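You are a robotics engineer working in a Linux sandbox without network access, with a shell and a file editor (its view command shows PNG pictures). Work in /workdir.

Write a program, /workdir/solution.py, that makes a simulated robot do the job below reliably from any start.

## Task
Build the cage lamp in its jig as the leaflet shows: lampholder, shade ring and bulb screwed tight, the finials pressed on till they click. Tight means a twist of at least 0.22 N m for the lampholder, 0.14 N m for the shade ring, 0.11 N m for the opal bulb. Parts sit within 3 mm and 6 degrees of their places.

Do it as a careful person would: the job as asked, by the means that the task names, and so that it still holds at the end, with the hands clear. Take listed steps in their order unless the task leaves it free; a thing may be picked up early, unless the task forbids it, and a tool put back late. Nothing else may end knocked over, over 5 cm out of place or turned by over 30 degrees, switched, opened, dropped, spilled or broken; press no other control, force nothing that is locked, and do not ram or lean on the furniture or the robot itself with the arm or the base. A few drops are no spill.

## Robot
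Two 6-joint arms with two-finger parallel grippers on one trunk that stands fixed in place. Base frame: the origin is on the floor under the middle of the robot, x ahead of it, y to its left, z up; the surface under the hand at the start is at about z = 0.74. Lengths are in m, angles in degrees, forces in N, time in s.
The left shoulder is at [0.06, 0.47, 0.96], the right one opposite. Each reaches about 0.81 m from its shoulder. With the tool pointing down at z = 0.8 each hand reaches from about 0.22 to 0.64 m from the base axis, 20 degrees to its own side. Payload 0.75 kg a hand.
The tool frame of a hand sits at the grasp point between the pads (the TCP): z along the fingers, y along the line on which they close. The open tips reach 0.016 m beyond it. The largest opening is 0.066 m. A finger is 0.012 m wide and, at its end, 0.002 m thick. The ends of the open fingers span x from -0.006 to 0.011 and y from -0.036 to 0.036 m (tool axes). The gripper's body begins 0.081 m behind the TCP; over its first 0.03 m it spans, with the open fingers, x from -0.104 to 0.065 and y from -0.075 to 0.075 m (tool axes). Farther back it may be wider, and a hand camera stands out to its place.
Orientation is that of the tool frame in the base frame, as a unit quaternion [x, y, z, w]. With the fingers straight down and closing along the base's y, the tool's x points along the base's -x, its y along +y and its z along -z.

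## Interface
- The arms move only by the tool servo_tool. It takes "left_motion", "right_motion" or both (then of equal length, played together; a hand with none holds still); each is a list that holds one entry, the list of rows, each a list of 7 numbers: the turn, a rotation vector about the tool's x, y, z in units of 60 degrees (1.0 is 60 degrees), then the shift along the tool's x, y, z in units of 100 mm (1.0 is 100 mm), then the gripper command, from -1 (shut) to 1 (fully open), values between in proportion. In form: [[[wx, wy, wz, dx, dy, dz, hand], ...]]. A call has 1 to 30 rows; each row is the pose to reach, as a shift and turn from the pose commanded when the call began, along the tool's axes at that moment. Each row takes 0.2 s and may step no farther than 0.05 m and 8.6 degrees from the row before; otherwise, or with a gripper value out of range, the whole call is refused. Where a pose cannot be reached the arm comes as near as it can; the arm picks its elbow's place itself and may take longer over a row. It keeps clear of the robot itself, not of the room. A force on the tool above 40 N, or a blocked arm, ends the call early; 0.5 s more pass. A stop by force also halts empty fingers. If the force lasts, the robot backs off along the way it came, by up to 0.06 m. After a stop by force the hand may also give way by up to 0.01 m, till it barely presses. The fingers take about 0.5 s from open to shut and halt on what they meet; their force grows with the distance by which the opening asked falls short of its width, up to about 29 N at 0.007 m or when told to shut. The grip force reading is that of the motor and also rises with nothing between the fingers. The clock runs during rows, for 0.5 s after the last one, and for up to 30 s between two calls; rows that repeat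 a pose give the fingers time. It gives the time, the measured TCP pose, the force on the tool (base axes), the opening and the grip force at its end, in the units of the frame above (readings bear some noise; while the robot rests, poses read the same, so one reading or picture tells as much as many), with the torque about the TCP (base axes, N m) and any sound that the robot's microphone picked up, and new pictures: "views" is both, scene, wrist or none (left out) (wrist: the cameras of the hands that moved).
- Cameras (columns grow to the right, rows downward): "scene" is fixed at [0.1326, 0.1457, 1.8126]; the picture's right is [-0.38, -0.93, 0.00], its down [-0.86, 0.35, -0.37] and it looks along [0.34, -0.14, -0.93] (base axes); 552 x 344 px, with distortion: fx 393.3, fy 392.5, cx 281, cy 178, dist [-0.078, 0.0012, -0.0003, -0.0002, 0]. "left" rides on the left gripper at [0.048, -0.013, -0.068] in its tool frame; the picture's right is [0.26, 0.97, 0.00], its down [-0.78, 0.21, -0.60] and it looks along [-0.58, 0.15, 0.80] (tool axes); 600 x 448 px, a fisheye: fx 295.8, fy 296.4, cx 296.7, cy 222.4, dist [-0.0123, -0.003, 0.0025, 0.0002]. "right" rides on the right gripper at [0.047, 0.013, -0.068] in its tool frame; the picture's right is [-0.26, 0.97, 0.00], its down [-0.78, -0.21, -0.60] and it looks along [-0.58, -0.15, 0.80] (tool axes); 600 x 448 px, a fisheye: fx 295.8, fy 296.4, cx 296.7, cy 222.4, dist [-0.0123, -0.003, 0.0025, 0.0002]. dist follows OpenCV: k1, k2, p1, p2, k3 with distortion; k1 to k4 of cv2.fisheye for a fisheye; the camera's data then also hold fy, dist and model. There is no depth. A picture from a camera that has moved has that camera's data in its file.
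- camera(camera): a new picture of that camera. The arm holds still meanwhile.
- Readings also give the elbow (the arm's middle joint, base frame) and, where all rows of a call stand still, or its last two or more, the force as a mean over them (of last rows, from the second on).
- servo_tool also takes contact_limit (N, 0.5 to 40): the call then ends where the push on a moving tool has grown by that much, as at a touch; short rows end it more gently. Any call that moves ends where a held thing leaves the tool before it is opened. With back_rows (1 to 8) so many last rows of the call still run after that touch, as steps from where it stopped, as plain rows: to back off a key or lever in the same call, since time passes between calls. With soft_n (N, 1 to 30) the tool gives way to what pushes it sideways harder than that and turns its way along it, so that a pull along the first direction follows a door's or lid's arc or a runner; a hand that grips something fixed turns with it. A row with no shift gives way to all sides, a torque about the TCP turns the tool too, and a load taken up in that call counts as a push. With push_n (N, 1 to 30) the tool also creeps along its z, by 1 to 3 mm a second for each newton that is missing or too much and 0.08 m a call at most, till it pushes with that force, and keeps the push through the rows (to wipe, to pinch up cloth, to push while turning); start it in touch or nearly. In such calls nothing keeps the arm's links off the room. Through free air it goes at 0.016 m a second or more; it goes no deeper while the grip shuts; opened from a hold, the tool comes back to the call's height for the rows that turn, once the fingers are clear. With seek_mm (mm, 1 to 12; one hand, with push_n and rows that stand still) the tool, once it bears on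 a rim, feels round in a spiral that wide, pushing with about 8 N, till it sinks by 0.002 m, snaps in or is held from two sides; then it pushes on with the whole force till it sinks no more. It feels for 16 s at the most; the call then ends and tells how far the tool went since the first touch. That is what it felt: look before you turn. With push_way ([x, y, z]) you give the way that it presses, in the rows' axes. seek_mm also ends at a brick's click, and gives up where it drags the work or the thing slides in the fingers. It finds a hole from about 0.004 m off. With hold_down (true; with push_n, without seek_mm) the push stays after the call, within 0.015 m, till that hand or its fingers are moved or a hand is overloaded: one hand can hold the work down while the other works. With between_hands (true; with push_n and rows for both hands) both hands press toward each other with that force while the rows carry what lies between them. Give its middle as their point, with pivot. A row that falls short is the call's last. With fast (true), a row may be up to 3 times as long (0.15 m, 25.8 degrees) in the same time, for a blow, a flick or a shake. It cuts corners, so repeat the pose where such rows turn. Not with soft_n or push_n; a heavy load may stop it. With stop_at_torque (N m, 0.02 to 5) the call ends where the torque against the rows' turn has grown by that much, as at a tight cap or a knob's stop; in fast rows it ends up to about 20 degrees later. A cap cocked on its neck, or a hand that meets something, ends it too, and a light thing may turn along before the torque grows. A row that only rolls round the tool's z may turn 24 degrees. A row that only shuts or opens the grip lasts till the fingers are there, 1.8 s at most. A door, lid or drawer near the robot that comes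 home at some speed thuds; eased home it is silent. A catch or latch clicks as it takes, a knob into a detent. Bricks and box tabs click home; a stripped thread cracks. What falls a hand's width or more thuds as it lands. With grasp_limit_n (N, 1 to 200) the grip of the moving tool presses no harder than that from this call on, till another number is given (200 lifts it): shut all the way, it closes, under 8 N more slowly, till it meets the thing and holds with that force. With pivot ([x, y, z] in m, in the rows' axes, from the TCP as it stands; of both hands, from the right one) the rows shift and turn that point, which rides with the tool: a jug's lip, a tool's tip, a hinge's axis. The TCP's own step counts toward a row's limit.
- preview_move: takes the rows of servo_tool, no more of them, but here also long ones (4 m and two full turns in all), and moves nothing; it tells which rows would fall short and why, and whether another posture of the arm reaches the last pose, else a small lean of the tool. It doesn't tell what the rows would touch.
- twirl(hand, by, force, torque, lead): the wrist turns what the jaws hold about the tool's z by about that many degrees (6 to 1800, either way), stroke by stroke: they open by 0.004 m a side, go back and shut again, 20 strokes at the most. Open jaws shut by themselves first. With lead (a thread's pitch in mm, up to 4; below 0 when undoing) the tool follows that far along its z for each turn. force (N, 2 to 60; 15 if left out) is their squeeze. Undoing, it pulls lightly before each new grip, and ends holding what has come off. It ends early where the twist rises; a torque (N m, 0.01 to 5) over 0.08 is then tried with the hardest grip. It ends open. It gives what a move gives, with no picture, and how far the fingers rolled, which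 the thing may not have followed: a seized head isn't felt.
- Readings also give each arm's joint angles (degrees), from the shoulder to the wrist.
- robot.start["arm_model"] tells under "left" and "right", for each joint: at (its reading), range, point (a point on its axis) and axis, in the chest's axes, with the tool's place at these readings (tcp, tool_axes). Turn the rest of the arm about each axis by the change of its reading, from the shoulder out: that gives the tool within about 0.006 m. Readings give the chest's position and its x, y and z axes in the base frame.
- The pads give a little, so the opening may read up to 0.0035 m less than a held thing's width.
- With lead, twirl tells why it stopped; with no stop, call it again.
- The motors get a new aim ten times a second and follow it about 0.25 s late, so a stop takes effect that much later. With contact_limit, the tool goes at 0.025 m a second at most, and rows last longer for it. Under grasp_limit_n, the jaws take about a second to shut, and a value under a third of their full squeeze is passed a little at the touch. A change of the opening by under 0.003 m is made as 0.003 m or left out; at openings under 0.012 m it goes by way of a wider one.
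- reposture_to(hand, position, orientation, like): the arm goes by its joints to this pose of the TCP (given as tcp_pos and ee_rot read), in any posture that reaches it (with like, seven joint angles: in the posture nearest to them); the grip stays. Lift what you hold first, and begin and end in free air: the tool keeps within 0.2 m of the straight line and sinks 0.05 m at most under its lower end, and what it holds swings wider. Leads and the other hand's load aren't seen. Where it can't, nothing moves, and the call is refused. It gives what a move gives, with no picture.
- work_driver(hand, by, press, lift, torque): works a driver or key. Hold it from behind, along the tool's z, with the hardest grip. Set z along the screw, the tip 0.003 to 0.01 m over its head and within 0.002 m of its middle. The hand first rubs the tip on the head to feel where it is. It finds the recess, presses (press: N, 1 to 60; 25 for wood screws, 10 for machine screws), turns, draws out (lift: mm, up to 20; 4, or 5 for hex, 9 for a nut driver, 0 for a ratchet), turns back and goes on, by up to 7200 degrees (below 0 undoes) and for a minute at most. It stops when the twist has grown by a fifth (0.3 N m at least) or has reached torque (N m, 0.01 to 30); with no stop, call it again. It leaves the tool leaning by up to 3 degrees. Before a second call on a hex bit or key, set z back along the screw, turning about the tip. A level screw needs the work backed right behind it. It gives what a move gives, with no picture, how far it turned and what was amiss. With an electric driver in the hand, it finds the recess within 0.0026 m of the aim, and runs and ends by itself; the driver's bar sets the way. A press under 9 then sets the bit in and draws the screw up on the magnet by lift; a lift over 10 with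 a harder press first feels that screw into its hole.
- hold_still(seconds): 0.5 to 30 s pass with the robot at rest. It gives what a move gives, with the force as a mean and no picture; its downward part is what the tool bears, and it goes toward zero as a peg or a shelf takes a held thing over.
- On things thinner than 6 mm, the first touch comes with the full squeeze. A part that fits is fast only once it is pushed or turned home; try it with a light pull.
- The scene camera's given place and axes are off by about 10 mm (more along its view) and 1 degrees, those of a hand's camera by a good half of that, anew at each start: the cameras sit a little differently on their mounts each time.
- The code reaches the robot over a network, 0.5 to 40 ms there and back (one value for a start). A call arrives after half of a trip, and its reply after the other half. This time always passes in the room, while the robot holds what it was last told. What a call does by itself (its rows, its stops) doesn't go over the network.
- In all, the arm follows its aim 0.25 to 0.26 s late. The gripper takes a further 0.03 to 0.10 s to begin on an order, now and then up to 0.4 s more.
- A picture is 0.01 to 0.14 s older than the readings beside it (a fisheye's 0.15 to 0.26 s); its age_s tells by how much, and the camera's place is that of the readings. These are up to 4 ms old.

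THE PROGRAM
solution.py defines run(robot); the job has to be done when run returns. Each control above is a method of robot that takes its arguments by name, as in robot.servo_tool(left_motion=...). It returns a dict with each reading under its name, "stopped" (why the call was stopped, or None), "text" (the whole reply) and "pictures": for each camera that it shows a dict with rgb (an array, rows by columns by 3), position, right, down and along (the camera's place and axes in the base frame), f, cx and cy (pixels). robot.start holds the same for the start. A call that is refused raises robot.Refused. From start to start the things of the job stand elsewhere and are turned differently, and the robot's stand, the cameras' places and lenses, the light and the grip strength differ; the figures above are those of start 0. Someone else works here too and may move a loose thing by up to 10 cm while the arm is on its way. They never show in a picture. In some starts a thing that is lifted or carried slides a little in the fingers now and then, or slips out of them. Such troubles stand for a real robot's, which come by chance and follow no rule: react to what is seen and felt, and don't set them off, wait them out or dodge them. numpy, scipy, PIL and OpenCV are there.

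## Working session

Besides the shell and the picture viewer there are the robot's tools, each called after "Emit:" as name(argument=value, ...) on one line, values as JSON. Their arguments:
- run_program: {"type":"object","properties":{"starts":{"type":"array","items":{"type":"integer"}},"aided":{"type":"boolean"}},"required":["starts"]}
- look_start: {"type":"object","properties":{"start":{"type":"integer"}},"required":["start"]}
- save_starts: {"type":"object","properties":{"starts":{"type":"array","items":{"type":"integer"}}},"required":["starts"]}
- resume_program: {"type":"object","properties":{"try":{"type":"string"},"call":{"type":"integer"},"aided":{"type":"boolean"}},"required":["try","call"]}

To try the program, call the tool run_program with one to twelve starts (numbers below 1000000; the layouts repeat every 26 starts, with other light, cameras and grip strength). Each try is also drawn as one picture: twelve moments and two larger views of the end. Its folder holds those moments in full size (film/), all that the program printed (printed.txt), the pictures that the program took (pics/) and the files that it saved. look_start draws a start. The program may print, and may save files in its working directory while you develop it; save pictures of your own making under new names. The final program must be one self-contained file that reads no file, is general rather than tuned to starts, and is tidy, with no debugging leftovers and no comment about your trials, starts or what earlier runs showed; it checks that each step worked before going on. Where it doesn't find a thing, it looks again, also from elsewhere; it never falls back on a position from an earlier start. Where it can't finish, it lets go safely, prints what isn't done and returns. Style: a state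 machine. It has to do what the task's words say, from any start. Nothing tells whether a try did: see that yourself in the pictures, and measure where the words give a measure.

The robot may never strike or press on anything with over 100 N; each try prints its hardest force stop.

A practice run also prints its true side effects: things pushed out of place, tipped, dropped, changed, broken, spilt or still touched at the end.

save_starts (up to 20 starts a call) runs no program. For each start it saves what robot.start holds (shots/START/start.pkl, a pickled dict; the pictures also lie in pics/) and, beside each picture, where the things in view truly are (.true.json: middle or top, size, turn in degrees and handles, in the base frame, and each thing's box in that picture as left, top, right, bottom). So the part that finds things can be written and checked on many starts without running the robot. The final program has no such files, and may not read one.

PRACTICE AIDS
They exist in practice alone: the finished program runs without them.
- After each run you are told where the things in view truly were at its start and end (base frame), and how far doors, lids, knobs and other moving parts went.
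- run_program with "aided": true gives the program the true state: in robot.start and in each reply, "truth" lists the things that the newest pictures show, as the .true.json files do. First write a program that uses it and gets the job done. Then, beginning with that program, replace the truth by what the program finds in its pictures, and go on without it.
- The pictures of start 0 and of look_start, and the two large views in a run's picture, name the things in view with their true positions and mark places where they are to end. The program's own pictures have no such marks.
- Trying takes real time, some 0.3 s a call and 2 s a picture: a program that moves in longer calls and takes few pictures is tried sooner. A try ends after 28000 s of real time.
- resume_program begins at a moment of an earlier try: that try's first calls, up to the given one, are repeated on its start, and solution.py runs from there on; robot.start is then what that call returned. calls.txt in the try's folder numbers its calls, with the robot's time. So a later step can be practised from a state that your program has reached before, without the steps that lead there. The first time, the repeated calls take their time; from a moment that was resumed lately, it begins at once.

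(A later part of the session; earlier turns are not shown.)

```bash
cd /workdir; ls; ls src exp runs
```

```text
ba.py
ba2.py
cal0.pkl
crop.py
dev.py
exp
free.pkl
geo.py
kfit.py
m.pkl
mk.sh
mont.py
pics
runs
shapes_try.py
shots
solution.py
src
start0
t.py
tab.py
tt.py
v
x.pkl
x0.pkl
exp:
base.py
e1.py
e2.py
e3.py
m1.py

runs:
003_start0
004_start0
005_start0
006_start0
006_start5

src:
a_head.py
b_views.py
c_shapes.py
d_vision.py
e_arm.py
f_plan.py
g_parts.py
```

```bash
cd /workdir; cat src/a_head.py src/b_views.py
```

```text
"""Builds the cage lamp in its jig, as a state machine for the two-armed robot."""
from functools import cache

import cv2
import numpy as np
from scipy.sparse.csgraph import dijkstra
from scipy.spatial import cKDTree
from scipy.spatial.transform import Rotation

TABLE = 0.74
UP = np.array([0.0, 0.0, 1.0])
SIDES = {"left": -1.0, "right": 1.0}
rad = np.radians
norm = np.linalg.norm


class Setback(Exception):
    """A step did not come out as it should."""


# ---------------------------------------------------------------- geometry

def unit(v):
    return v / np.maximum(norm(v, axis=-1, keepdims=True), 1e-12)


def wrap(angle, period=2 * np.pi):
    return (angle + period / 2) % period - period / 2


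def rot(axis, angle):
    """Rotation matrices about the x (0), y (1) or z (2) axis, for one angle or many."""
    angle = np.asarray(angle, float)
    i, j = (axis + 1) % 3, (axis + 2) % 3
    m = np.zeros(angle.shape + (3, 3))
    m[..., axis, axis] = 1
    m[..., i, i] = m[..., j, j] = np.cos(angle)
    m[..., j, i] = np.sin(angle)
    m[..., i, j] = -m[..., j, i]
    return m


def turn(rotvec):
    return Rotation.from_rotvec(rotvec).as_matrix()


def rotvec(matrix):
    return Rotation.from_matrix(matrix).as_rotvec()


def pose(place=(0, 0, 0), axes=None):
    t = np.eye(4)
    t[:3, 3] = place
    if axes is not None:
        t[:3, :3] = axes
    return t


def inverse(t):
    return pose(-t[:3, :3].T @ t[:3, 3], t[:3, :3].T)


def apply(t, points):
    return np.asarray(points, float) @ t[:3, :3].T + t[:3, 3]


def shifted(t, by):
    return pose(t[:3, 3] + by, t[:3, :3])


def raised(t, height):
    return shifted(t, UP * height)


def turned(t, vector, about):
    """The pose t after a turn by a rotation vector about a point."""
    r = turn(vector)
    return pose(about + r @ (t[:3, 3] - about), r @ t[:3, :3])


def between(a, b, share):
    return pose(a[:3, 3] + share * (b[:3, 3] - a[:3, 3]),
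                turn(share * rotvec(b[:3, :3] @ a[:3, :3].T)) @ a[:3, :3])


def apart(a, b):
    """Distance and angle between two poses."""
    return norm(a[:3, 3] - b[:3, 3]), norm(rotvec(a[:3, :3] @ b[:3, :3].T))


def heading(v):
    return np.arctan2(v[1], v[0])


def polar(radius, angle, z=0.0):
    radius, angle, z = np.broadcast_arrays(radius, angle, z)
    return np.stack([radius * np.cos(angle), radius * np.sin(angle), z], -1)


def tool_axes(yaw, lean=0.0, roll=0.0):
    """Fingers down and leaning toward yaw, the way that the hand's camera faces."""
    return rot(2, yaw) @ rot(1, -lean) @ np.diag([-1.0, 1.0, -1.0]) @ rot(2, roll)


# -------------------------------------------------------------- kinematics

UPPER_ARM = np.array([0.05955, 0.0, 0.3])
FOREARM = 0.3
HAND = 0.2


def shoulder(side):
    return np.array([0.06, -0.47 * SIDES[side], 0.96])


def chain(side, q):
    """Elbow, wrist, TCP and tool axes for joint angles q (one set or many)."""
    s, q = SIDES[side], np.asarray(q)
    r = rot(2, s * q[..., 0]) @ rot(1, q[..., 1])
    elbow = shoulder(side) + r @ UPPER_ARM
    r = r @ rot(1, q[..., 2])
    wrist = elbow + FOREARM * r[..., 2]
    r = r @ rot(2, s * q[..., 3]) @ rot(1, q[..., 4]) @ rot(2, s * q[..., 5])
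    return elbow, wrist, wrist + HAND * r[..., 2], r


def forward(side, q):
    return pose(*chain(side, q)[2:])


def backward(side, t):
    """Joint angles for tool poses t, elbow up and wrist bent down; NaN beyond reach."""
    s = SIDES[side]
    w = t[..., :3, 3] - HAND * t[..., :3, 2] - shoulder(side)
    upper, crank = norm(UPPER_ARM), np.arctan2(UPPER_ARM[0], UPPER_ARM[2])
    cos = ((w * w).sum(-1) - upper ** 2 - FOREARM ** 2) / (2 * upper * FOREARM)
    bend = np.arccos(np.where(np.abs(cos) <= 1, cos, np.nan))
    swing = np.arctan2(w[..., 1], w[..., 0])
    rise = (np.arctan2(np.hypot(w[..., 0], w[..., 1]), w[..., 2])
            - np.arctan2(FOREARM * np.sin(bend), upper + FOREARM * cos))
    m = np.swapaxes(rot(2, swing) @ rot(1, rise + bend), -1, -2) @ t[..., :3, :3]
    return np.stack([s * swing, rise - crank, bend + crank,
                     s * np.arctan2(m[..., 1, 2], m[..., 0, 2]),
                     np.arccos(np.clip(m[..., 2, 2], -1, 1)),
                     s * np.arctan2(m[..., 2, 1], -m[..., 2, 0])], -1)


# ------------------------------------------------------------- calibration

class Linkage:
    """One arm as it truly is. Its errors: joint offsets, tilt and shift of its foot, and
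    turn and shift of its camera."""

    SPREAD = np.r_[rad([1, 1, 1, 3, 3, 3, 0.5, 0.5]), [0.003] * 3, rad([0.7] * 3), [0.008] * 3]

    def __init__(self, side):
        self.side = side
        self.errors = np.zeros(len(self.SPREAD))
        self.mount = None

    def foot(self, errors=None):
        e = self.errors if errors is None else errors
        return shifted(turned(np.eye(4), np.r_[e[6:8], 0], shoulder(self.side)), e[8:11])

    def tool(self, q, errors=None):
        """The true pose of the tool at the joint readings q."""
        e = self.errors if errors is None else errors
        return self.foot(e) @ forward(self.side, q + e[:6])

    def joints(self, t):
        """The joint readings at which the tool truly has the poses t."""
        return backward(self.side, inverse(self.foot()) @ t) - self.errors[:6]

    def lens(self, errors=None):
        e = self.errors if errors is None else errors
        return pose(self.mount[:3, 3] + e[14:], turn(e[11:14]) @ self.mount[:3, :3])

    def camera(self, q, errors=None):
        return self.tool(q, errors) @ self.lens(errors)


def told_pose(reply, side):
    return pose(reply[side + "_tcp_pos"], Rotation.from_quat(reply[side + "_ee_rot"]).as_matrix())


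def told_camera(picture):
    axes = np.array([picture["right"], picture["down"], picture["along"]]).T
    return pose(picture["position"], Rotation.from_matrix(axes).as_matrix())


class View:
    """A picture of a hand's fisheye camera, with the place that it was taken from."""

    def __init__(self, linkage, picture, width):
        self.linkage, self.picture, self.width = linkage, picture, width
        self.rgb = np.asarray(picture["rgb"], np.float32)
        self.focal = np.array([picture["f"], picture["fy"]])
        self.middle = np.array([picture["cx"], picture["cy"]])
        self.nudge = np.zeros(6)
        self.locate()

    def locate(self):
        link = self.linkage
        self.q = backward(link.side, told_camera(self.picture) @ inverse(link.mount))
        t = link.camera(self.q)
        self.camera = pose(t[:3, 3] + self.nudge[:3], turn(self.nudge[3:]) @ t[:3, :3])
        self.eye = self.camera[:3, 3]
        self.tool = self.camera @ inverse(link.lens())

    def project(self, points):
        c = (points - self.eye) @ self.camera[:3, :3]
        r = np.hypot(c[..., 0], c[..., 1]) + 1e-12
        angle = np.arctan2(r, c[..., 2])
        bent = angle * np.polyval(np.r_[self.picture["dist"][3::-1], 1], np.minimum(angle, 1.3) ** 2)
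        return c[..., :2] * (bent / r)[..., None] * self.focal + self.middle

    def inside(self, pixels, border=3):
        size = np.array(self.rgb.shape[1::-1])
        return (((pixels > border) & (pixels < size - 1 - border)).all(-1)
                & (norm((pixels - self.middle) / self.focal, axis=-1) < 1.03))


def sample(image, pixels):
    """The image's values at any array of pixel places."""
    flat = np.asarray(pixels, np.float32).reshape(-1, 2)
    count = len(flat)
    flat = np.vstack([flat, np.zeros((-count % 512, 2), np.float32)]).reshape(-1, 512, 2)
    values = cv2.remap(image, flat, None, cv2.INTER_LINEAR, borderMode=cv2.BORDER_REPLICATE)
    return values.reshape((-1,) + image.shape[2:])[:count].reshape(pixels.shape[:-1] + image.shape[2:])


def blur(image, sigma):
    return cv2.GaussianBlur(image, (0, 0), sigma)


class Grain:
    """The wood grain of the table top as one view shows it from straight above."""

    CORNER, EXTENT, HALF = np.array([0.14, -0.7]), np.array([0.62, 1.3]), 11

    def __init__(self, view, cell, raised_things):
        self.view, self.cell = view, cell
        cells = np.indices((self.EXTENT / cell).astype(int)).transpose(1, 2, 0)
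        points = self.place(cells)
        pixels = view.project(points)
        red = blur(view.rgb[..., 0], 1.2)
        bright = cv2.erode(np.float32(red > 0.6 * np.percentile(red, 75)), np.ones((7, 7)))
        smear = ((points - view.eye) ** 2).sum(-1) / (view.eye[2] - TABLE) / view.focal[0]
        good = np.float32((sample(bright, pixels) > 0.99) & view.inside(pixels) & (smear < 2.2 * cell))
        for corners in raised_things:
            below = corners[corners[:, 2] < view.eye[2] - 0.01] - view.eye
            shadow = view.eye[:2] + below[:, :2] * (TABLE - view.eye[2]) / below[:, 2:]
            outline = cv2.convexHull(np.int32((shadow - self.CORNER) / cell)[:, ::-1].copy())
            cv2.fillConvexPoly(good, outline, 0)
        light = sample(np.log(view.rgb[..., 1:].mean(-1) + 10), pixels) * good
        fine, broad = (blur(light, s) / (blur(good, s) + 1e-6) for s in (1, 4))
        self.image = np.tanh((fine - broad) / 0.04) * good
        self.whole = cv2.erode(good, np.ones((2 * self.HALF + 1,) * 2), borderValue=0) > 0
        self.richness = cv2.cornerMinEigenVal(self.image, 2 * self.HALF - 3)

    def place(self, cells):
        flat = self.CORNER + self.cell * cells
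        return np.concatenate([flat, np.full(flat.shape[:-1] + (1,), TABLE)], -1)

    def shared(self, other):
        return np.argwhere((self.whole & other.whole)[::self.HALF, ::self.HALF]) * self.HALF

    def matches(self, other, reach, most=70):
        """Rays of both cameras to the same bits of grain, and how sharply each bit is set."""
        h, far = self.HALF, self.HALF + reach
        spots = self.shared(other)
        spots = spots[((spots >= far) & (spots < np.array(self.image.shape) - far)).all(1)]
        found = []
        for i, j in spots[np.argsort(-self.richness[tuple(spots.T)])[:most]]:
            score = cv2.matchTemplate(other.image[i - far:i + far + 1, j - far:j + far + 1],
                                      self.image[i - h:i + h + 1, j - h:j + h + 1], cv2.TM_CCOEFF_NORMED)
            _, top, _, (x, y) = cv2.minMaxLoc(score)
            if top < 0.72 or min(x, y) == 0 or max(x, y) == 2 * reach:
                continue
            n = score[y - 1:y + 2, x - 1:x + 2]
            skew = (n[0, 2] + n[2, 0] - n[2, 2] - n[0, 0]) / 4
            bend = np.array([[2 * top - n[0, 1] - n[2, 1], skew], [skew, 2 * top - n[1, 0] - n[1, 2]]])
            sharp, ways = np.linalg.eigh(bend)
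            if sharp[0] < 0.002:
                continue
            part = np.linalg.solve(bend, [n[2, 1] - n[0, 1], n[1, 2] - n[1, 0]]) / 2
            if np.abs(part).max() < 1.2:
                weight = ways * np.sqrt(np.maximum(sharp - 0.01, 1e-4) / (1.02 - top)) @ ways.T
                found.append(np.r_[i, j, i + y - reach + part[0], j + x - reach + part[1], weight.ravel()])
        found = np.reshape(found, (-1, 8))
        return (apply(inverse(self.view.camera), self.place(found[:, :2])),
                apply(inverse(other.view.camera), self.place(found[:, 2:4])),
                found[:, 4:].reshape(-1, 2, 2) / self.cell)


def table_hits(cameras, rays):
    """Where the rays meet the table, and how that changes with each camera's pose."""
    eye, way = cameras[:, :3, 3], np.einsum("nij,nj->ni", cameras[:, :3, :3], rays)
    way = way * (TABLE - eye[:, 2:]) / way[:, 2:]
    slide = np.concatenate([np.tile(np.eye(2), (len(way), 1, 1)), -way[:, :2, None] / way[:, 2:, None]], 2)
    return (eye + way)[:, :2], np.concatenate([slide, np.cross(way[:, None], slide)], 2)


def camera_slopes(view):
    """How a view's camera pose changes with its arm's errors."""
    link, step = view.linkage, 1e-5
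    now = link.camera(view.q)
    then = [link.camera(view.q, link.errors + step * e) for e in np.eye(len(link.errors))]
    return np.array([np.r_[t[:3, 3] - now[:3, 3], rotvec(t[:3, :3] @ now[:3, :3].T)] for t in then]).T / step


def calibrate(views, cell, reach, raised_things=()):
    """Sets both arms' errors so that all views agree on the table's grain.
    Returns the number of agreeing bits of grain for each view."""
    grains = [Grain(v, cell, raised_things) for v in views]
    pairs = {(i, j): a.matches(b, reach) for j, b in enumerate(grains) for i, a in enumerate(grains[:j])}
    first, second = (np.concatenate([np.full(len(m[0]), k[n]) for k, m in pairs.items()]) for n in (0, 1))
    rays_a, rays_b, weight = (np.concatenate([m[n] for m in pairs.values()]) for n in range(3))
    links = sorted({v.linkage for v in views}, key=lambda link: link.side)
    size, count = len(Linkage.SPREAD), len(views)
    spread = np.concatenate([Linkage.SPREAD for _ in links] + [[0.0003] * 3 + [0.001] * 3] * count)
    rows = np.arange(len(first))
    for scale in np.maximum(0.3, 0.5 * reach * 0.65 ** np.arange(12)):
        cameras = np.array([v.camera for v in views])
        hit_a, slope_a = table_hits(cameras[first], rays_a)
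        hit_b, slope_b = table_hits(cameras[second], rays_b)
        miss = np.einsum("nij,nj->ni", weight, hit_a - hit_b)
        slopes = np.zeros((len(miss), count, 2, 6))
        for index, slope in ((first, slope_a), (second, -slope_b)):
            slopes[rows, index] = weight @ slope
            slopes[rows, index, :, 2] -= miss / (2 * (cameras[index, 2, 3:] - TABLE))
        trust = 0.3 / scale / (1 + (miss ** 2).sum(1) / scale ** 2)
        slopes = (slopes * trust[:, None, None, None]).transpose(0, 2, 1, 3).reshape(-1, 6 * count)
        share = np.hstack([np.zeros((6 * count, size * len(links))), np.eye(6 * count)])
        for n, view in enumerate(views):
            k = links.index(view.linkage)
            share[6 * n:6 * n + 6, size * k:size * (k + 1)] = camera_slopes(view)
        now = np.concatenate([link.errors for link in links] + [v.nudge for v in views])
        now -= np.linalg.solve(share.T @ (slopes.T @ slopes) @ share + np.diag(spread ** -2),
                               share.T @ (slopes.T @ (miss * trust[:, None]).ravel()) + now / spread ** 2)
        for k, link in enumerate(links):
            link.errors = now[size * k:size * (k + 1)]
        for view, nudge in zip(views, now[size * len(links):].reshape(-1, 6)):
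            view.nudge = nudge
            view.locate()
    agreed = norm(miss, axis=1) < 0.4
    return np.bincount(np.r_[first[agreed], second[agreed]], minlength=count)
```

```bash
cd /workdir; cat src/c_shapes.py src/d_vision.py
```

```text
# ------------------------------------------------------------------ shapes
# Shapes are given in millimetres, as stacks of rings that run counter-clockwise.

BEAD = 0.0025
DARK, PLAIN, BRIGHT = -1, 0, 1
SIXTHS = rad(60) * np.arange(6)


def ring(radius, z, sides=48):
    return polar(radius, np.arange(sides) * 2 * np.pi / sides, z)


def hexagon(flats, z):
    return ring(flats / np.sqrt(3), z, 6)


def oblong(x0, x1, y0, y1, z):
    return np.array([[x1, y0, z], [x1, y1, z], [x0, y1, z], [x0, y0, z]], float)


def lathe(*profile):
    return np.array([ring(radius, z) for radius, z in profile])


def box(x0, x1, y0, y1, z0, z1):
    return np.array([oblong(x0, x1, y0, y1, z) for z in (z0, z1)])


def bar(path, across, width, depth):
    """A bar along a flat path: its width lies across the path's plane, its depth in it."""
    path, across = np.array(path, float), np.array(across, float)
    ways = unit(np.diff(path, axis=0))
    ways = np.vstack([ways[:1], unit(ways[1:] + ways[:-1]) / norm(ways[1:] + ways[:-1], axis=1)[:, None] * 2,
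                      ways[-1:]])
    section = oblong(-depth / 2, depth / 2, -width / 2, width / 2, 0)
    return path[:, None] + section[:, :1] * np.cross(across, ways)[:, None] + section[:, 1:2] * across


def six_round(rings):
    return [rings @ rot(2, angle).T for angle in SIXTHS]


class Shape:
    """The edges and the skin of a thing. Solids and marks (outlines on a level face) come
    with their tone against what is around them."""

    def __init__(self, solids, marks=(), spacing=2.0):
        self.spacing, self.rows, skin = spacing, [], []
        for rings, tone in solids:
            ends = [np.broadcast_to(r.mean(0), r.shape)[None] for r in (rings[0], rings[-1])]
            a = np.concatenate([ends[0], rings, ends[1]])
            b = np.roll(a, -1, 1)
            faces = unit(np.cross(b[1:] - a[:-1], a[1:] - b[:-1]))
            self.add(a[1:-1], b[1:-1], faces[:-1], faces[1:], tone)
            self.add(a[1:-2], a[2:-1], np.roll(faces, 1, 1)[1:-1], faces[1:-1], tone)
            for i, k in np.ndindex(faces.shape[:2]):
                corners = np.array([[a[i, k], b[i, k]], [a[i + 1, k], b[i + 1, k]]])
                u, v = (self.shares(norm(np.diff(corners, axis=n), axis=-1).max(), 2 * spacing) for n in (0, 1))
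                skin.append(np.einsum("ia,jb,abc->ijc", np.c_[1 - u, u], np.c_[1 - v, v], corners).reshape(-1, 3)
                            - 2 * faces[i, k])
        for outline, tone in marks:
            after = np.roll(outline, -1, 0)
            up = np.broadcast_to(UP, outline.shape)
            self.add(outline, after, up, up, tone, np.cross(after - outline, UP))
        rows = np.concatenate(self.rows)
        self.points, self.ways, self.outward = rows[:, :3] / 1000, rows[:, 3:6], rows[:, 6:9]
        self.faces, self.tones = rows[:, 9:15].reshape(-1, 2, 3), rows[:, 15]
        self.marked = rows[:, 16] > 0
        self.sharp = (self.faces[:, 0] * self.faces[:, 1]).sum(1) < 0.8
        skin = np.concatenate(skin)
        self.beads = skin[np.unique(np.round(skin / (1.6 * spacing)), axis=0, return_index=True)[1]] / 1000
        self.bead = BEAD * max(1, spacing / 2.5)
        coarse = self.beads[np.unique(np.round(self.beads / 0.009), axis=0, return_index=True)[1]]
        self.coarse = np.c_[coarse, np.full(len(coarse), 0.004)]
        self.middle = (self.points.min(0) + self.points.max(0)) / 2
        self.radius = norm(self.points - self.middle, axis=1).max()

    @staticmethod
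    def shares(length, spacing):
        count = max(1, round(length / spacing))
        return (np.arange(count) + 0.5) / count

    def add(self, starts, ends, one, other, tone, outward=None):
        marked = outward is not None
        columns = (starts, ends, one, other, outward if marked else one + other)
        for a, b, m, n, out in zip(*(np.reshape(c, (-1, 3)) for c in columns)):
            shares = self.shares(norm(b - a), self.spacing)[:, None]
            rest = np.r_[unit(b - a), unit(out), m, n, tone, marked]
            self.rows.append(np.hstack([a + shares * (b - a), np.tile(rest, (len(shares), 1))]))


def balls(x0, x1, y0, y1, z0, z1, radius):
    """Spheres that fill a box, as rows of centre and radius in metres."""
    lines = [np.linspace(a + 0.7 * radius, b - 0.7 * radius, int(np.ceil((b - a) / (1.4 * radius))))
             if b - a > 2 * radius else [(a + b) / 2] for a, b in ((x0, x1), (y0, y1), (z0, z1))]
    centres = np.stack(np.meshgrid(*lines), -1).reshape(-1, 3)
    return np.c_[centres, np.full(len(centres), radius)] / 1000


def finger_balls():
    rows, z = [], 15.0
    while z > -75:
        x0, x1, y0, y1 = (np.interp(-z, [-16, 0, 40, 55], column) for column in
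                          ([-2, -7, -26, -33], [8, 13, 24, 27], [0, 0, 2, 3], [2.5, 8, 27, 29]))
        radius = max((y1 - y0) / 2, 1.5)
        rows.append(balls(x0, x1, y0, y1, z, z, radius))
        z -= 1.3 * radius
    return np.vstack(rows)


FINGER = finger_balls()
PALM = np.vstack([balls(-38, 20, -80, 80, -103, -75, 15), balls(-35, 25, -28, 28, -140, -100, 30),
                  balls(-104, -45, -38, 38, -152, -97, 25), balls(28, 70, -30, 30, -108, -62, 17),
                  balls(-35, 35, -35, 35, -245, -130, 42)])


def hand_balls(opening):
    finger = FINGER + [0, opening / 2, 0, 0]
    return np.vstack([finger, finger * [1, -1, 1, 1], PALM])


def placed(t, spheres):
    return np.c_[apply(t, spheres[:, :3]), spheres[:, 3]]


RIB_PATH = np.array([(x, 0, z) for x, z in ((-3.5, 4), (-3.5, 25.8), (28, 47.4), (53.2, 119), (28, 155.7), (28, 166.7))])
DOME = [(27.3 * np.cos(a), 76.3 + 27.3 * np.sin(a)) for a in rad(np.arange(0, 81, 16))]
SLANT = pose((200, -275, 4), rot(2, rad(-3)) @ rot(1, rad(30)))

SHAPES = {
    "jig": lambda: Shape(
        [(box(-54.8, 54.8, -54.8, 54.8, 0, 11.8), PLAIN), (lathe((21, 11.8), (21, 33)), PLAIN)],
        [(hexagon(22.6, 33), DARK)] + [(ring(4, 12, 12) + [x, y, 0], PLAIN) for x in (-42, 42) for y in (-42, 42)]),
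    "racks": lambda: Shape(
        [(box(75, 135, -415, -165, 0, 24), PLAIN), (box(-5, 45, 140, 440, 0, 24), PLAIN),
         (box(-160, 30, -321, -309, 0, 12), PLAIN), (box(-160, 30, -391, -379, 0, 12), PLAIN)], spacing=2.5),
    "leaflet": lambda: Shape([(apply(SLANT, box(0, 4, -210, 210, 0, 301)), BRIGHT)], spacing=6),
    "cord grip": lambda: Shape(
        [(np.array([hexagon(22, 0), hexagon(22, 26)]), DARK), (np.array([hexagon(13.6, 26), hexagon(13.6, 83.3)]), DARK),
         (lathe((5, 83.3), (5, 97.2)), DARK)], spacing=1.5),
    "collar": lambda: Shape([(lathe((26.8, 0), (26.8, 16)), DARK)], [(ring(8.3, 16, 24), DARK)]),
    "hub": lambda: Shape(
        [(lathe((52, 0), (52, 26)), DARK), (lathe((14.5, 26), (14.5, 40)), PLAIN)],
        [(hexagon(14, 40), DARK)] + [(slot @ rot(2, rad(30)).T, DARK) for slot in six_round(oblong(35, 45, -2.6, 2.6, 26))]),
    "lampholder": lambda: Shape([(lathe((19, 0.3), (19, 55.4)), BRIGHT)], [(ring(13.4, 55.4, 32), DARK)]),
    "sleeve": lambda: Shape([(lathe((22, 0.3), (22, 49.2)), DARK)], [(ring(19.7, 49.2), DARK)]),
    "shade ring": lambda: Shape([(lathe((26.9, 0.3), (26.9, 11.4)), DARK)], [(ring(19.4, 11.4), PLAIN)]),
    "bulb": lambda: Shape([(lathe((12.7, 0), (12.7, 25)), PLAIN), (lathe((14.3, 25), (17.2, 40), (25.6, 66), *DOME), BRIGHT)]),
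    "rib": lambda: Shape(
        [(bar(RIB_PATH, (0, 1, 0), 4.3, 4.75), DARK), (box(-7.8, 7.8, -5.5, 5.5, 0, 4), DARK),
         (box(-4.5, 4.5, -2, 2, -20, 0), DARK), (box(20.5, 35.5, -2, 2, 166.7, 170.8), DARK),
         (lathe((1.8, 170.8), (1.8, 181), (0.3, 186))[:, ::4] + [28, 0, 0], PLAIN)], spacing=1.5),
    "hoop": lambda: Shape(
        [(part, DARK) for part in six_round(bar(polar(76.3, np.linspace(0.11, rad(60) - 0.11, 8), 2.5), UP, 4.4, 9.3))
         + six_round(box(66, 86.8, -8.2, 8.2, 0.3, 4.7))],
        [(eye, DARK) for eye in six_round(oblong(71.2, 81.6, -2.7, 2.7, 4.7))]),
    "finial": lambda: Shape([(lathe((7.4, 0), (7.4, 10.8), (3, 16.2))[:, ::2], DARK)], spacing=1.2),
}
# --------------------------------------------------------------- measuring

def hidden(eye, points, spheres, depth=0.005):
    """Which points lie behind any of the spheres (rows of centre and radius)."""
    rays, ways = points - eye, spheres[:, :3] - eye
    far, near = norm(rays, axis=1), norm(ways, axis=1)
    rays, ways = rays / far[:, None], ways / near[:, None]
    size = np.arcsin(np.minimum(spheres[:, 3] / near, 1))
    middle = unit(rays.mean(0))
    reach = np.arccos(np.clip(rays @ middle, -1, 1)).max()
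    keep = (np.arccos(np.clip(ways @ middle, -1, 1)) < reach + size) & (near < far.max()) & (size < 1.5)
    return ((rays @ ways[keep].T > np.cos(size[keep])) & (near[keep] < far[:, None] - depth)).any(1)


def visible_edges(thing, place, eye, spheres, most):
    """The edge points of a thing that show from an eye, and which of them are outlines."""
    s = thing.shape
    sight = unit(apply(inverse(place), eye) - s.points)
    facing = (s.faces * sight[:, None]).sum(-1) > 0.02
    outline = (facing[:, 0] != facing[:, 1]) | (s.marked & facing[:, 0])
    keep = (outline | (facing.all(1) & s.sharp)) & (np.abs((s.ways * sight).sum(1)) < 0.93)
    index = np.flatnonzero(keep)
    index = index[np.unique(np.linspace(0, len(index) - 1, most).astype(int))]
    points = apply(place, s.points[index])
    own = np.c_[apply(place, s.beads), np.full(len(s.beads), 0.75 * BEAD)]
    index = index[~(hidden(eye, points, own, 0.007) | hidden(eye, points, spheres))]
    return index, outline[index]


class Trace:
    """A thing's edges as one view should show them, and the steps in the picture across each."""

    PEAKS = 5

    def __init__(self, view, thing, place, spheres, reach, most=300):
        s = thing.shape
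        index, outline = visible_edges(thing, place, view.eye, np.vstack([spheres, view.robot]), most)
        seen = view.inside(view.project(apply(place, s.points[index])), 6)
        index, self.outline = index[seen], outline[seen]
        self.points = apply(place, s.points[index])
        self.pixels = view.project(self.points)
        slopes = (view.project(self.points[:, None] + 1e-5 * np.eye(3)) - self.pixels[:, None]) / 1e-5
        along, out = (np.einsum("ni,nij->nj", v[index] @ place[:3, :3].T, slopes) for v in (s.ways, s.outward))
        along = unit(along)
        self.across = along[:, ::-1] * [1, -1]
        self.across *= np.where((self.across * out).sum(1) < 0, -1, 1)[:, None]
        self.slide = np.einsum("nij,nj->ni", slopes, self.across)
        self.slopes = np.hstack([self.slide, np.cross(self.points - apply(place, s.middle), self.slide)])
        self.steps, self.strengths = self.find_steps(view, along, reach, s.tones[index] * self.outline)
        self.strengths *= np.where(self.outline, 1, 0.5)[:, None]

    def find_steps(self, view, along, reach, tones):
        if not len(along):
            return np.zeros((2, 0, self.PEAKS))
        offsets = np.arange(-reach - 2, reach + 3)
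        line = self.pixels[:, None] + offsets[:, None] * self.across[:, None]
        colours = sum(sample(view.rgb, line + k * along[:, None]) for k in (-1.2, 0, 1.2)) / 3
        change = (colours[:, 2:] - colours[:, :-2]) / 2
        size = norm(change, axis=-1)
        contrast = norm(change / (colours[:, 1:-1] + 30), axis=-1)
        strength = contrast ** 2 / (contrast ** 2 + 0.06 ** 2)
        strength *= np.where((change @ [0, 1, 2]) * tones[:, None] > 0, 0.35, 1)
        before, here, after = size[:, :-2], size[:, 1:-1], size[:, 2:]
        strength = strength[:, 1:-1] * (here > before) * (here >= after)
        steps = offsets[2:-2] + (after - before) / np.maximum(4 * here - 2 * before - 2 * after, 1e-6)
        best = np.argsort(-strength, axis=1)[:, :self.PEAKS]
        return np.take_along_axis(np.clip(steps, -reach, reach), best, 1), np.take_along_axis(strength, best, 1)

    def agreement(self, offsets, width):
        """How well each step in the picture fits its edge, were the edges moved by offsets."""
        return self.strengths * np.exp(-0.5 * ((self.steps - offsets[:, None]) / width) ** 2)


def moved(thing, place, twist):
    return shifted(turned(place, twist[3:], apply(place, thing.shape.middle)), twist[:3])


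def freedom(shift=0.0, tilt=0.0, spin=0.0, lift=0.0):
    """The ways that a thing may be off, as columns of twists: metres and degrees."""
    return np.diag([shift, shift, lift, rad(tilt), rad(tilt), rad(spin)])


def search(thing, place, ways, views, spheres):
    """The pose within about two freedoms of a guess at which most edges meet steps, and how many do."""
    scale = max(v.focal[0] / norm(v.eye - apply(place, thing.shape.middle)) for v in views)
    slack = norm(ways[:3], axis=1).max() + thing.shape.radius * norm(ways[3:], axis=1).max() / 2
    reach = int(np.clip(2.5 * slack * scale, 5, 40))
    traces = [Trace(v, thing, place, spheres, reach, 500 // max(2, len(views))) for v in views]
    slopes = np.float32(np.concatenate([t.slopes for t in traces]) @ ways)
    if len(slopes) < 8:
        return place, 0.0
    grid, rows = np.arange(-reach - 4, reach + 4.5, 0.5), np.arange(len(slopes))
    steps, strengths = (np.concatenate([getattr(t, n) for t in traces]) for n in ("steps", "strengths"))
    chance = np.random.default_rng(0)
    tries = chance.normal(size=(2000, ways.shape[1]))
    stride = 1 / np.sqrt((slopes ** 2).mean(0) * ways.shape[1] + 4)
    for width in np.geomspace(max(1.2, reach / 8), 1, 5):
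        table = (strengths[..., None] * np.exp(-0.5 * ((steps[..., None] - grid) / width) ** 2)).max(1)
        cells = np.clip(2 * (np.float32(tries) @ slopes.T - grid[0]) + 0.5, 0, len(grid) - 1).astype(int)
        scores = table[rows, cells].mean(1) * (1 - 0.01 * (tries ** 2).sum(1))
        best = tries[np.argsort(-scores)[:40]]
        tries = np.vstack([best, np.repeat(best, 20, 0) + 1.5 * width * stride * chance.normal(size=(800, len(stride)))])
    return moved(thing, place, ways @ best[0]), scores.max()


class Fit:
    """Sets the poses of some things so that their edges agree with the views.
    Each guess is a thing and its freedom; things without freedom serve as landmarks."""

    def __init__(self, guesses, views, spheres_without, drift=0.0006):
        self.things = [thing for thing, _ in guesses]
        self.ways = [ways[:, norm(ways, axis=0) > 0] for _, ways in guesses]
        self.views, self.spheres = views, [spheres_without(thing) for thing in self.things]
        self.places = [search(thing, thing.place, ways, views, spheres)[0] if ways.size else thing.place
                       for thing, ways, spheres in zip(self.things, self.ways, self.spheres)]
        self.drifts = np.zeros((len(views), 3))
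        for _ in range(2):
            self.refine(drift)

    def refine(self, drift):
        ends = np.cumsum([0] + [ways.shape[1] for ways in self.ways] + [3] * len(self.views))
        traces, blocks = [], []
        for k, (thing, place, spheres) in enumerate(zip(self.things, self.places, self.spheres)):
            for n, view in enumerate(self.views, len(self.things)):
                trace = Trace(view, thing, place, spheres, 6)
                slopes = np.zeros((len(trace.points), ends[-1]))
                slopes[:, ends[k]:ends[k + 1]] = trace.slopes @ self.ways[k]
                slopes[:, ends[n]:ends[n + 1]] = trace.slide * drift
                traces.append(trace)
                blocks.append(slopes)
        change = np.zeros(ends[-1])
        for width in (2, 2, 1.5, 1.2, 1, 0.8, 0.8, 0.8):
            normal, pull = np.eye(ends[-1]), np.zeros(ends[-1])
            for trace, slopes in zip(traces, blocks):
                fits = trace.agreement(slopes @ change, width)
                weights = 0.6 * trace.strengths * fits / (fits.sum(1, keepdims=True) + 0.1)
                normal += slopes.T @ (slopes * weights.sum(1)[:, None])
                pull += slopes.T @ (weights * trace.steps).sum(1)
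            change = np.linalg.solve(normal, pull)
        spread, count = np.linalg.inv(normal), len(self.views)
        self.support, self.seen, self.doubt = [], [], []
        for k, (thing, ways) in enumerate(zip(self.things, self.ways)):
            part = slice(ends[k], ends[k + 1])
            self.places[k] = moved(thing, self.places[k], ways @ change[part])
            met = np.concatenate([t.agreement(s @ change, 1.2).max(1)[t.outline]
                                  for t, s in list(zip(traces, blocks))[k * count:(k + 1) * count]])
            self.support.append(met.sum() / max(len(met), 1))
            self.seen.append(len(met))
            self.doubt.append(np.sqrt(np.diag(ways @ spread[part, part] @ ways.T)))
        self.drifts = change[ends[len(self.things)]:].reshape(-1, 3) * drift
```

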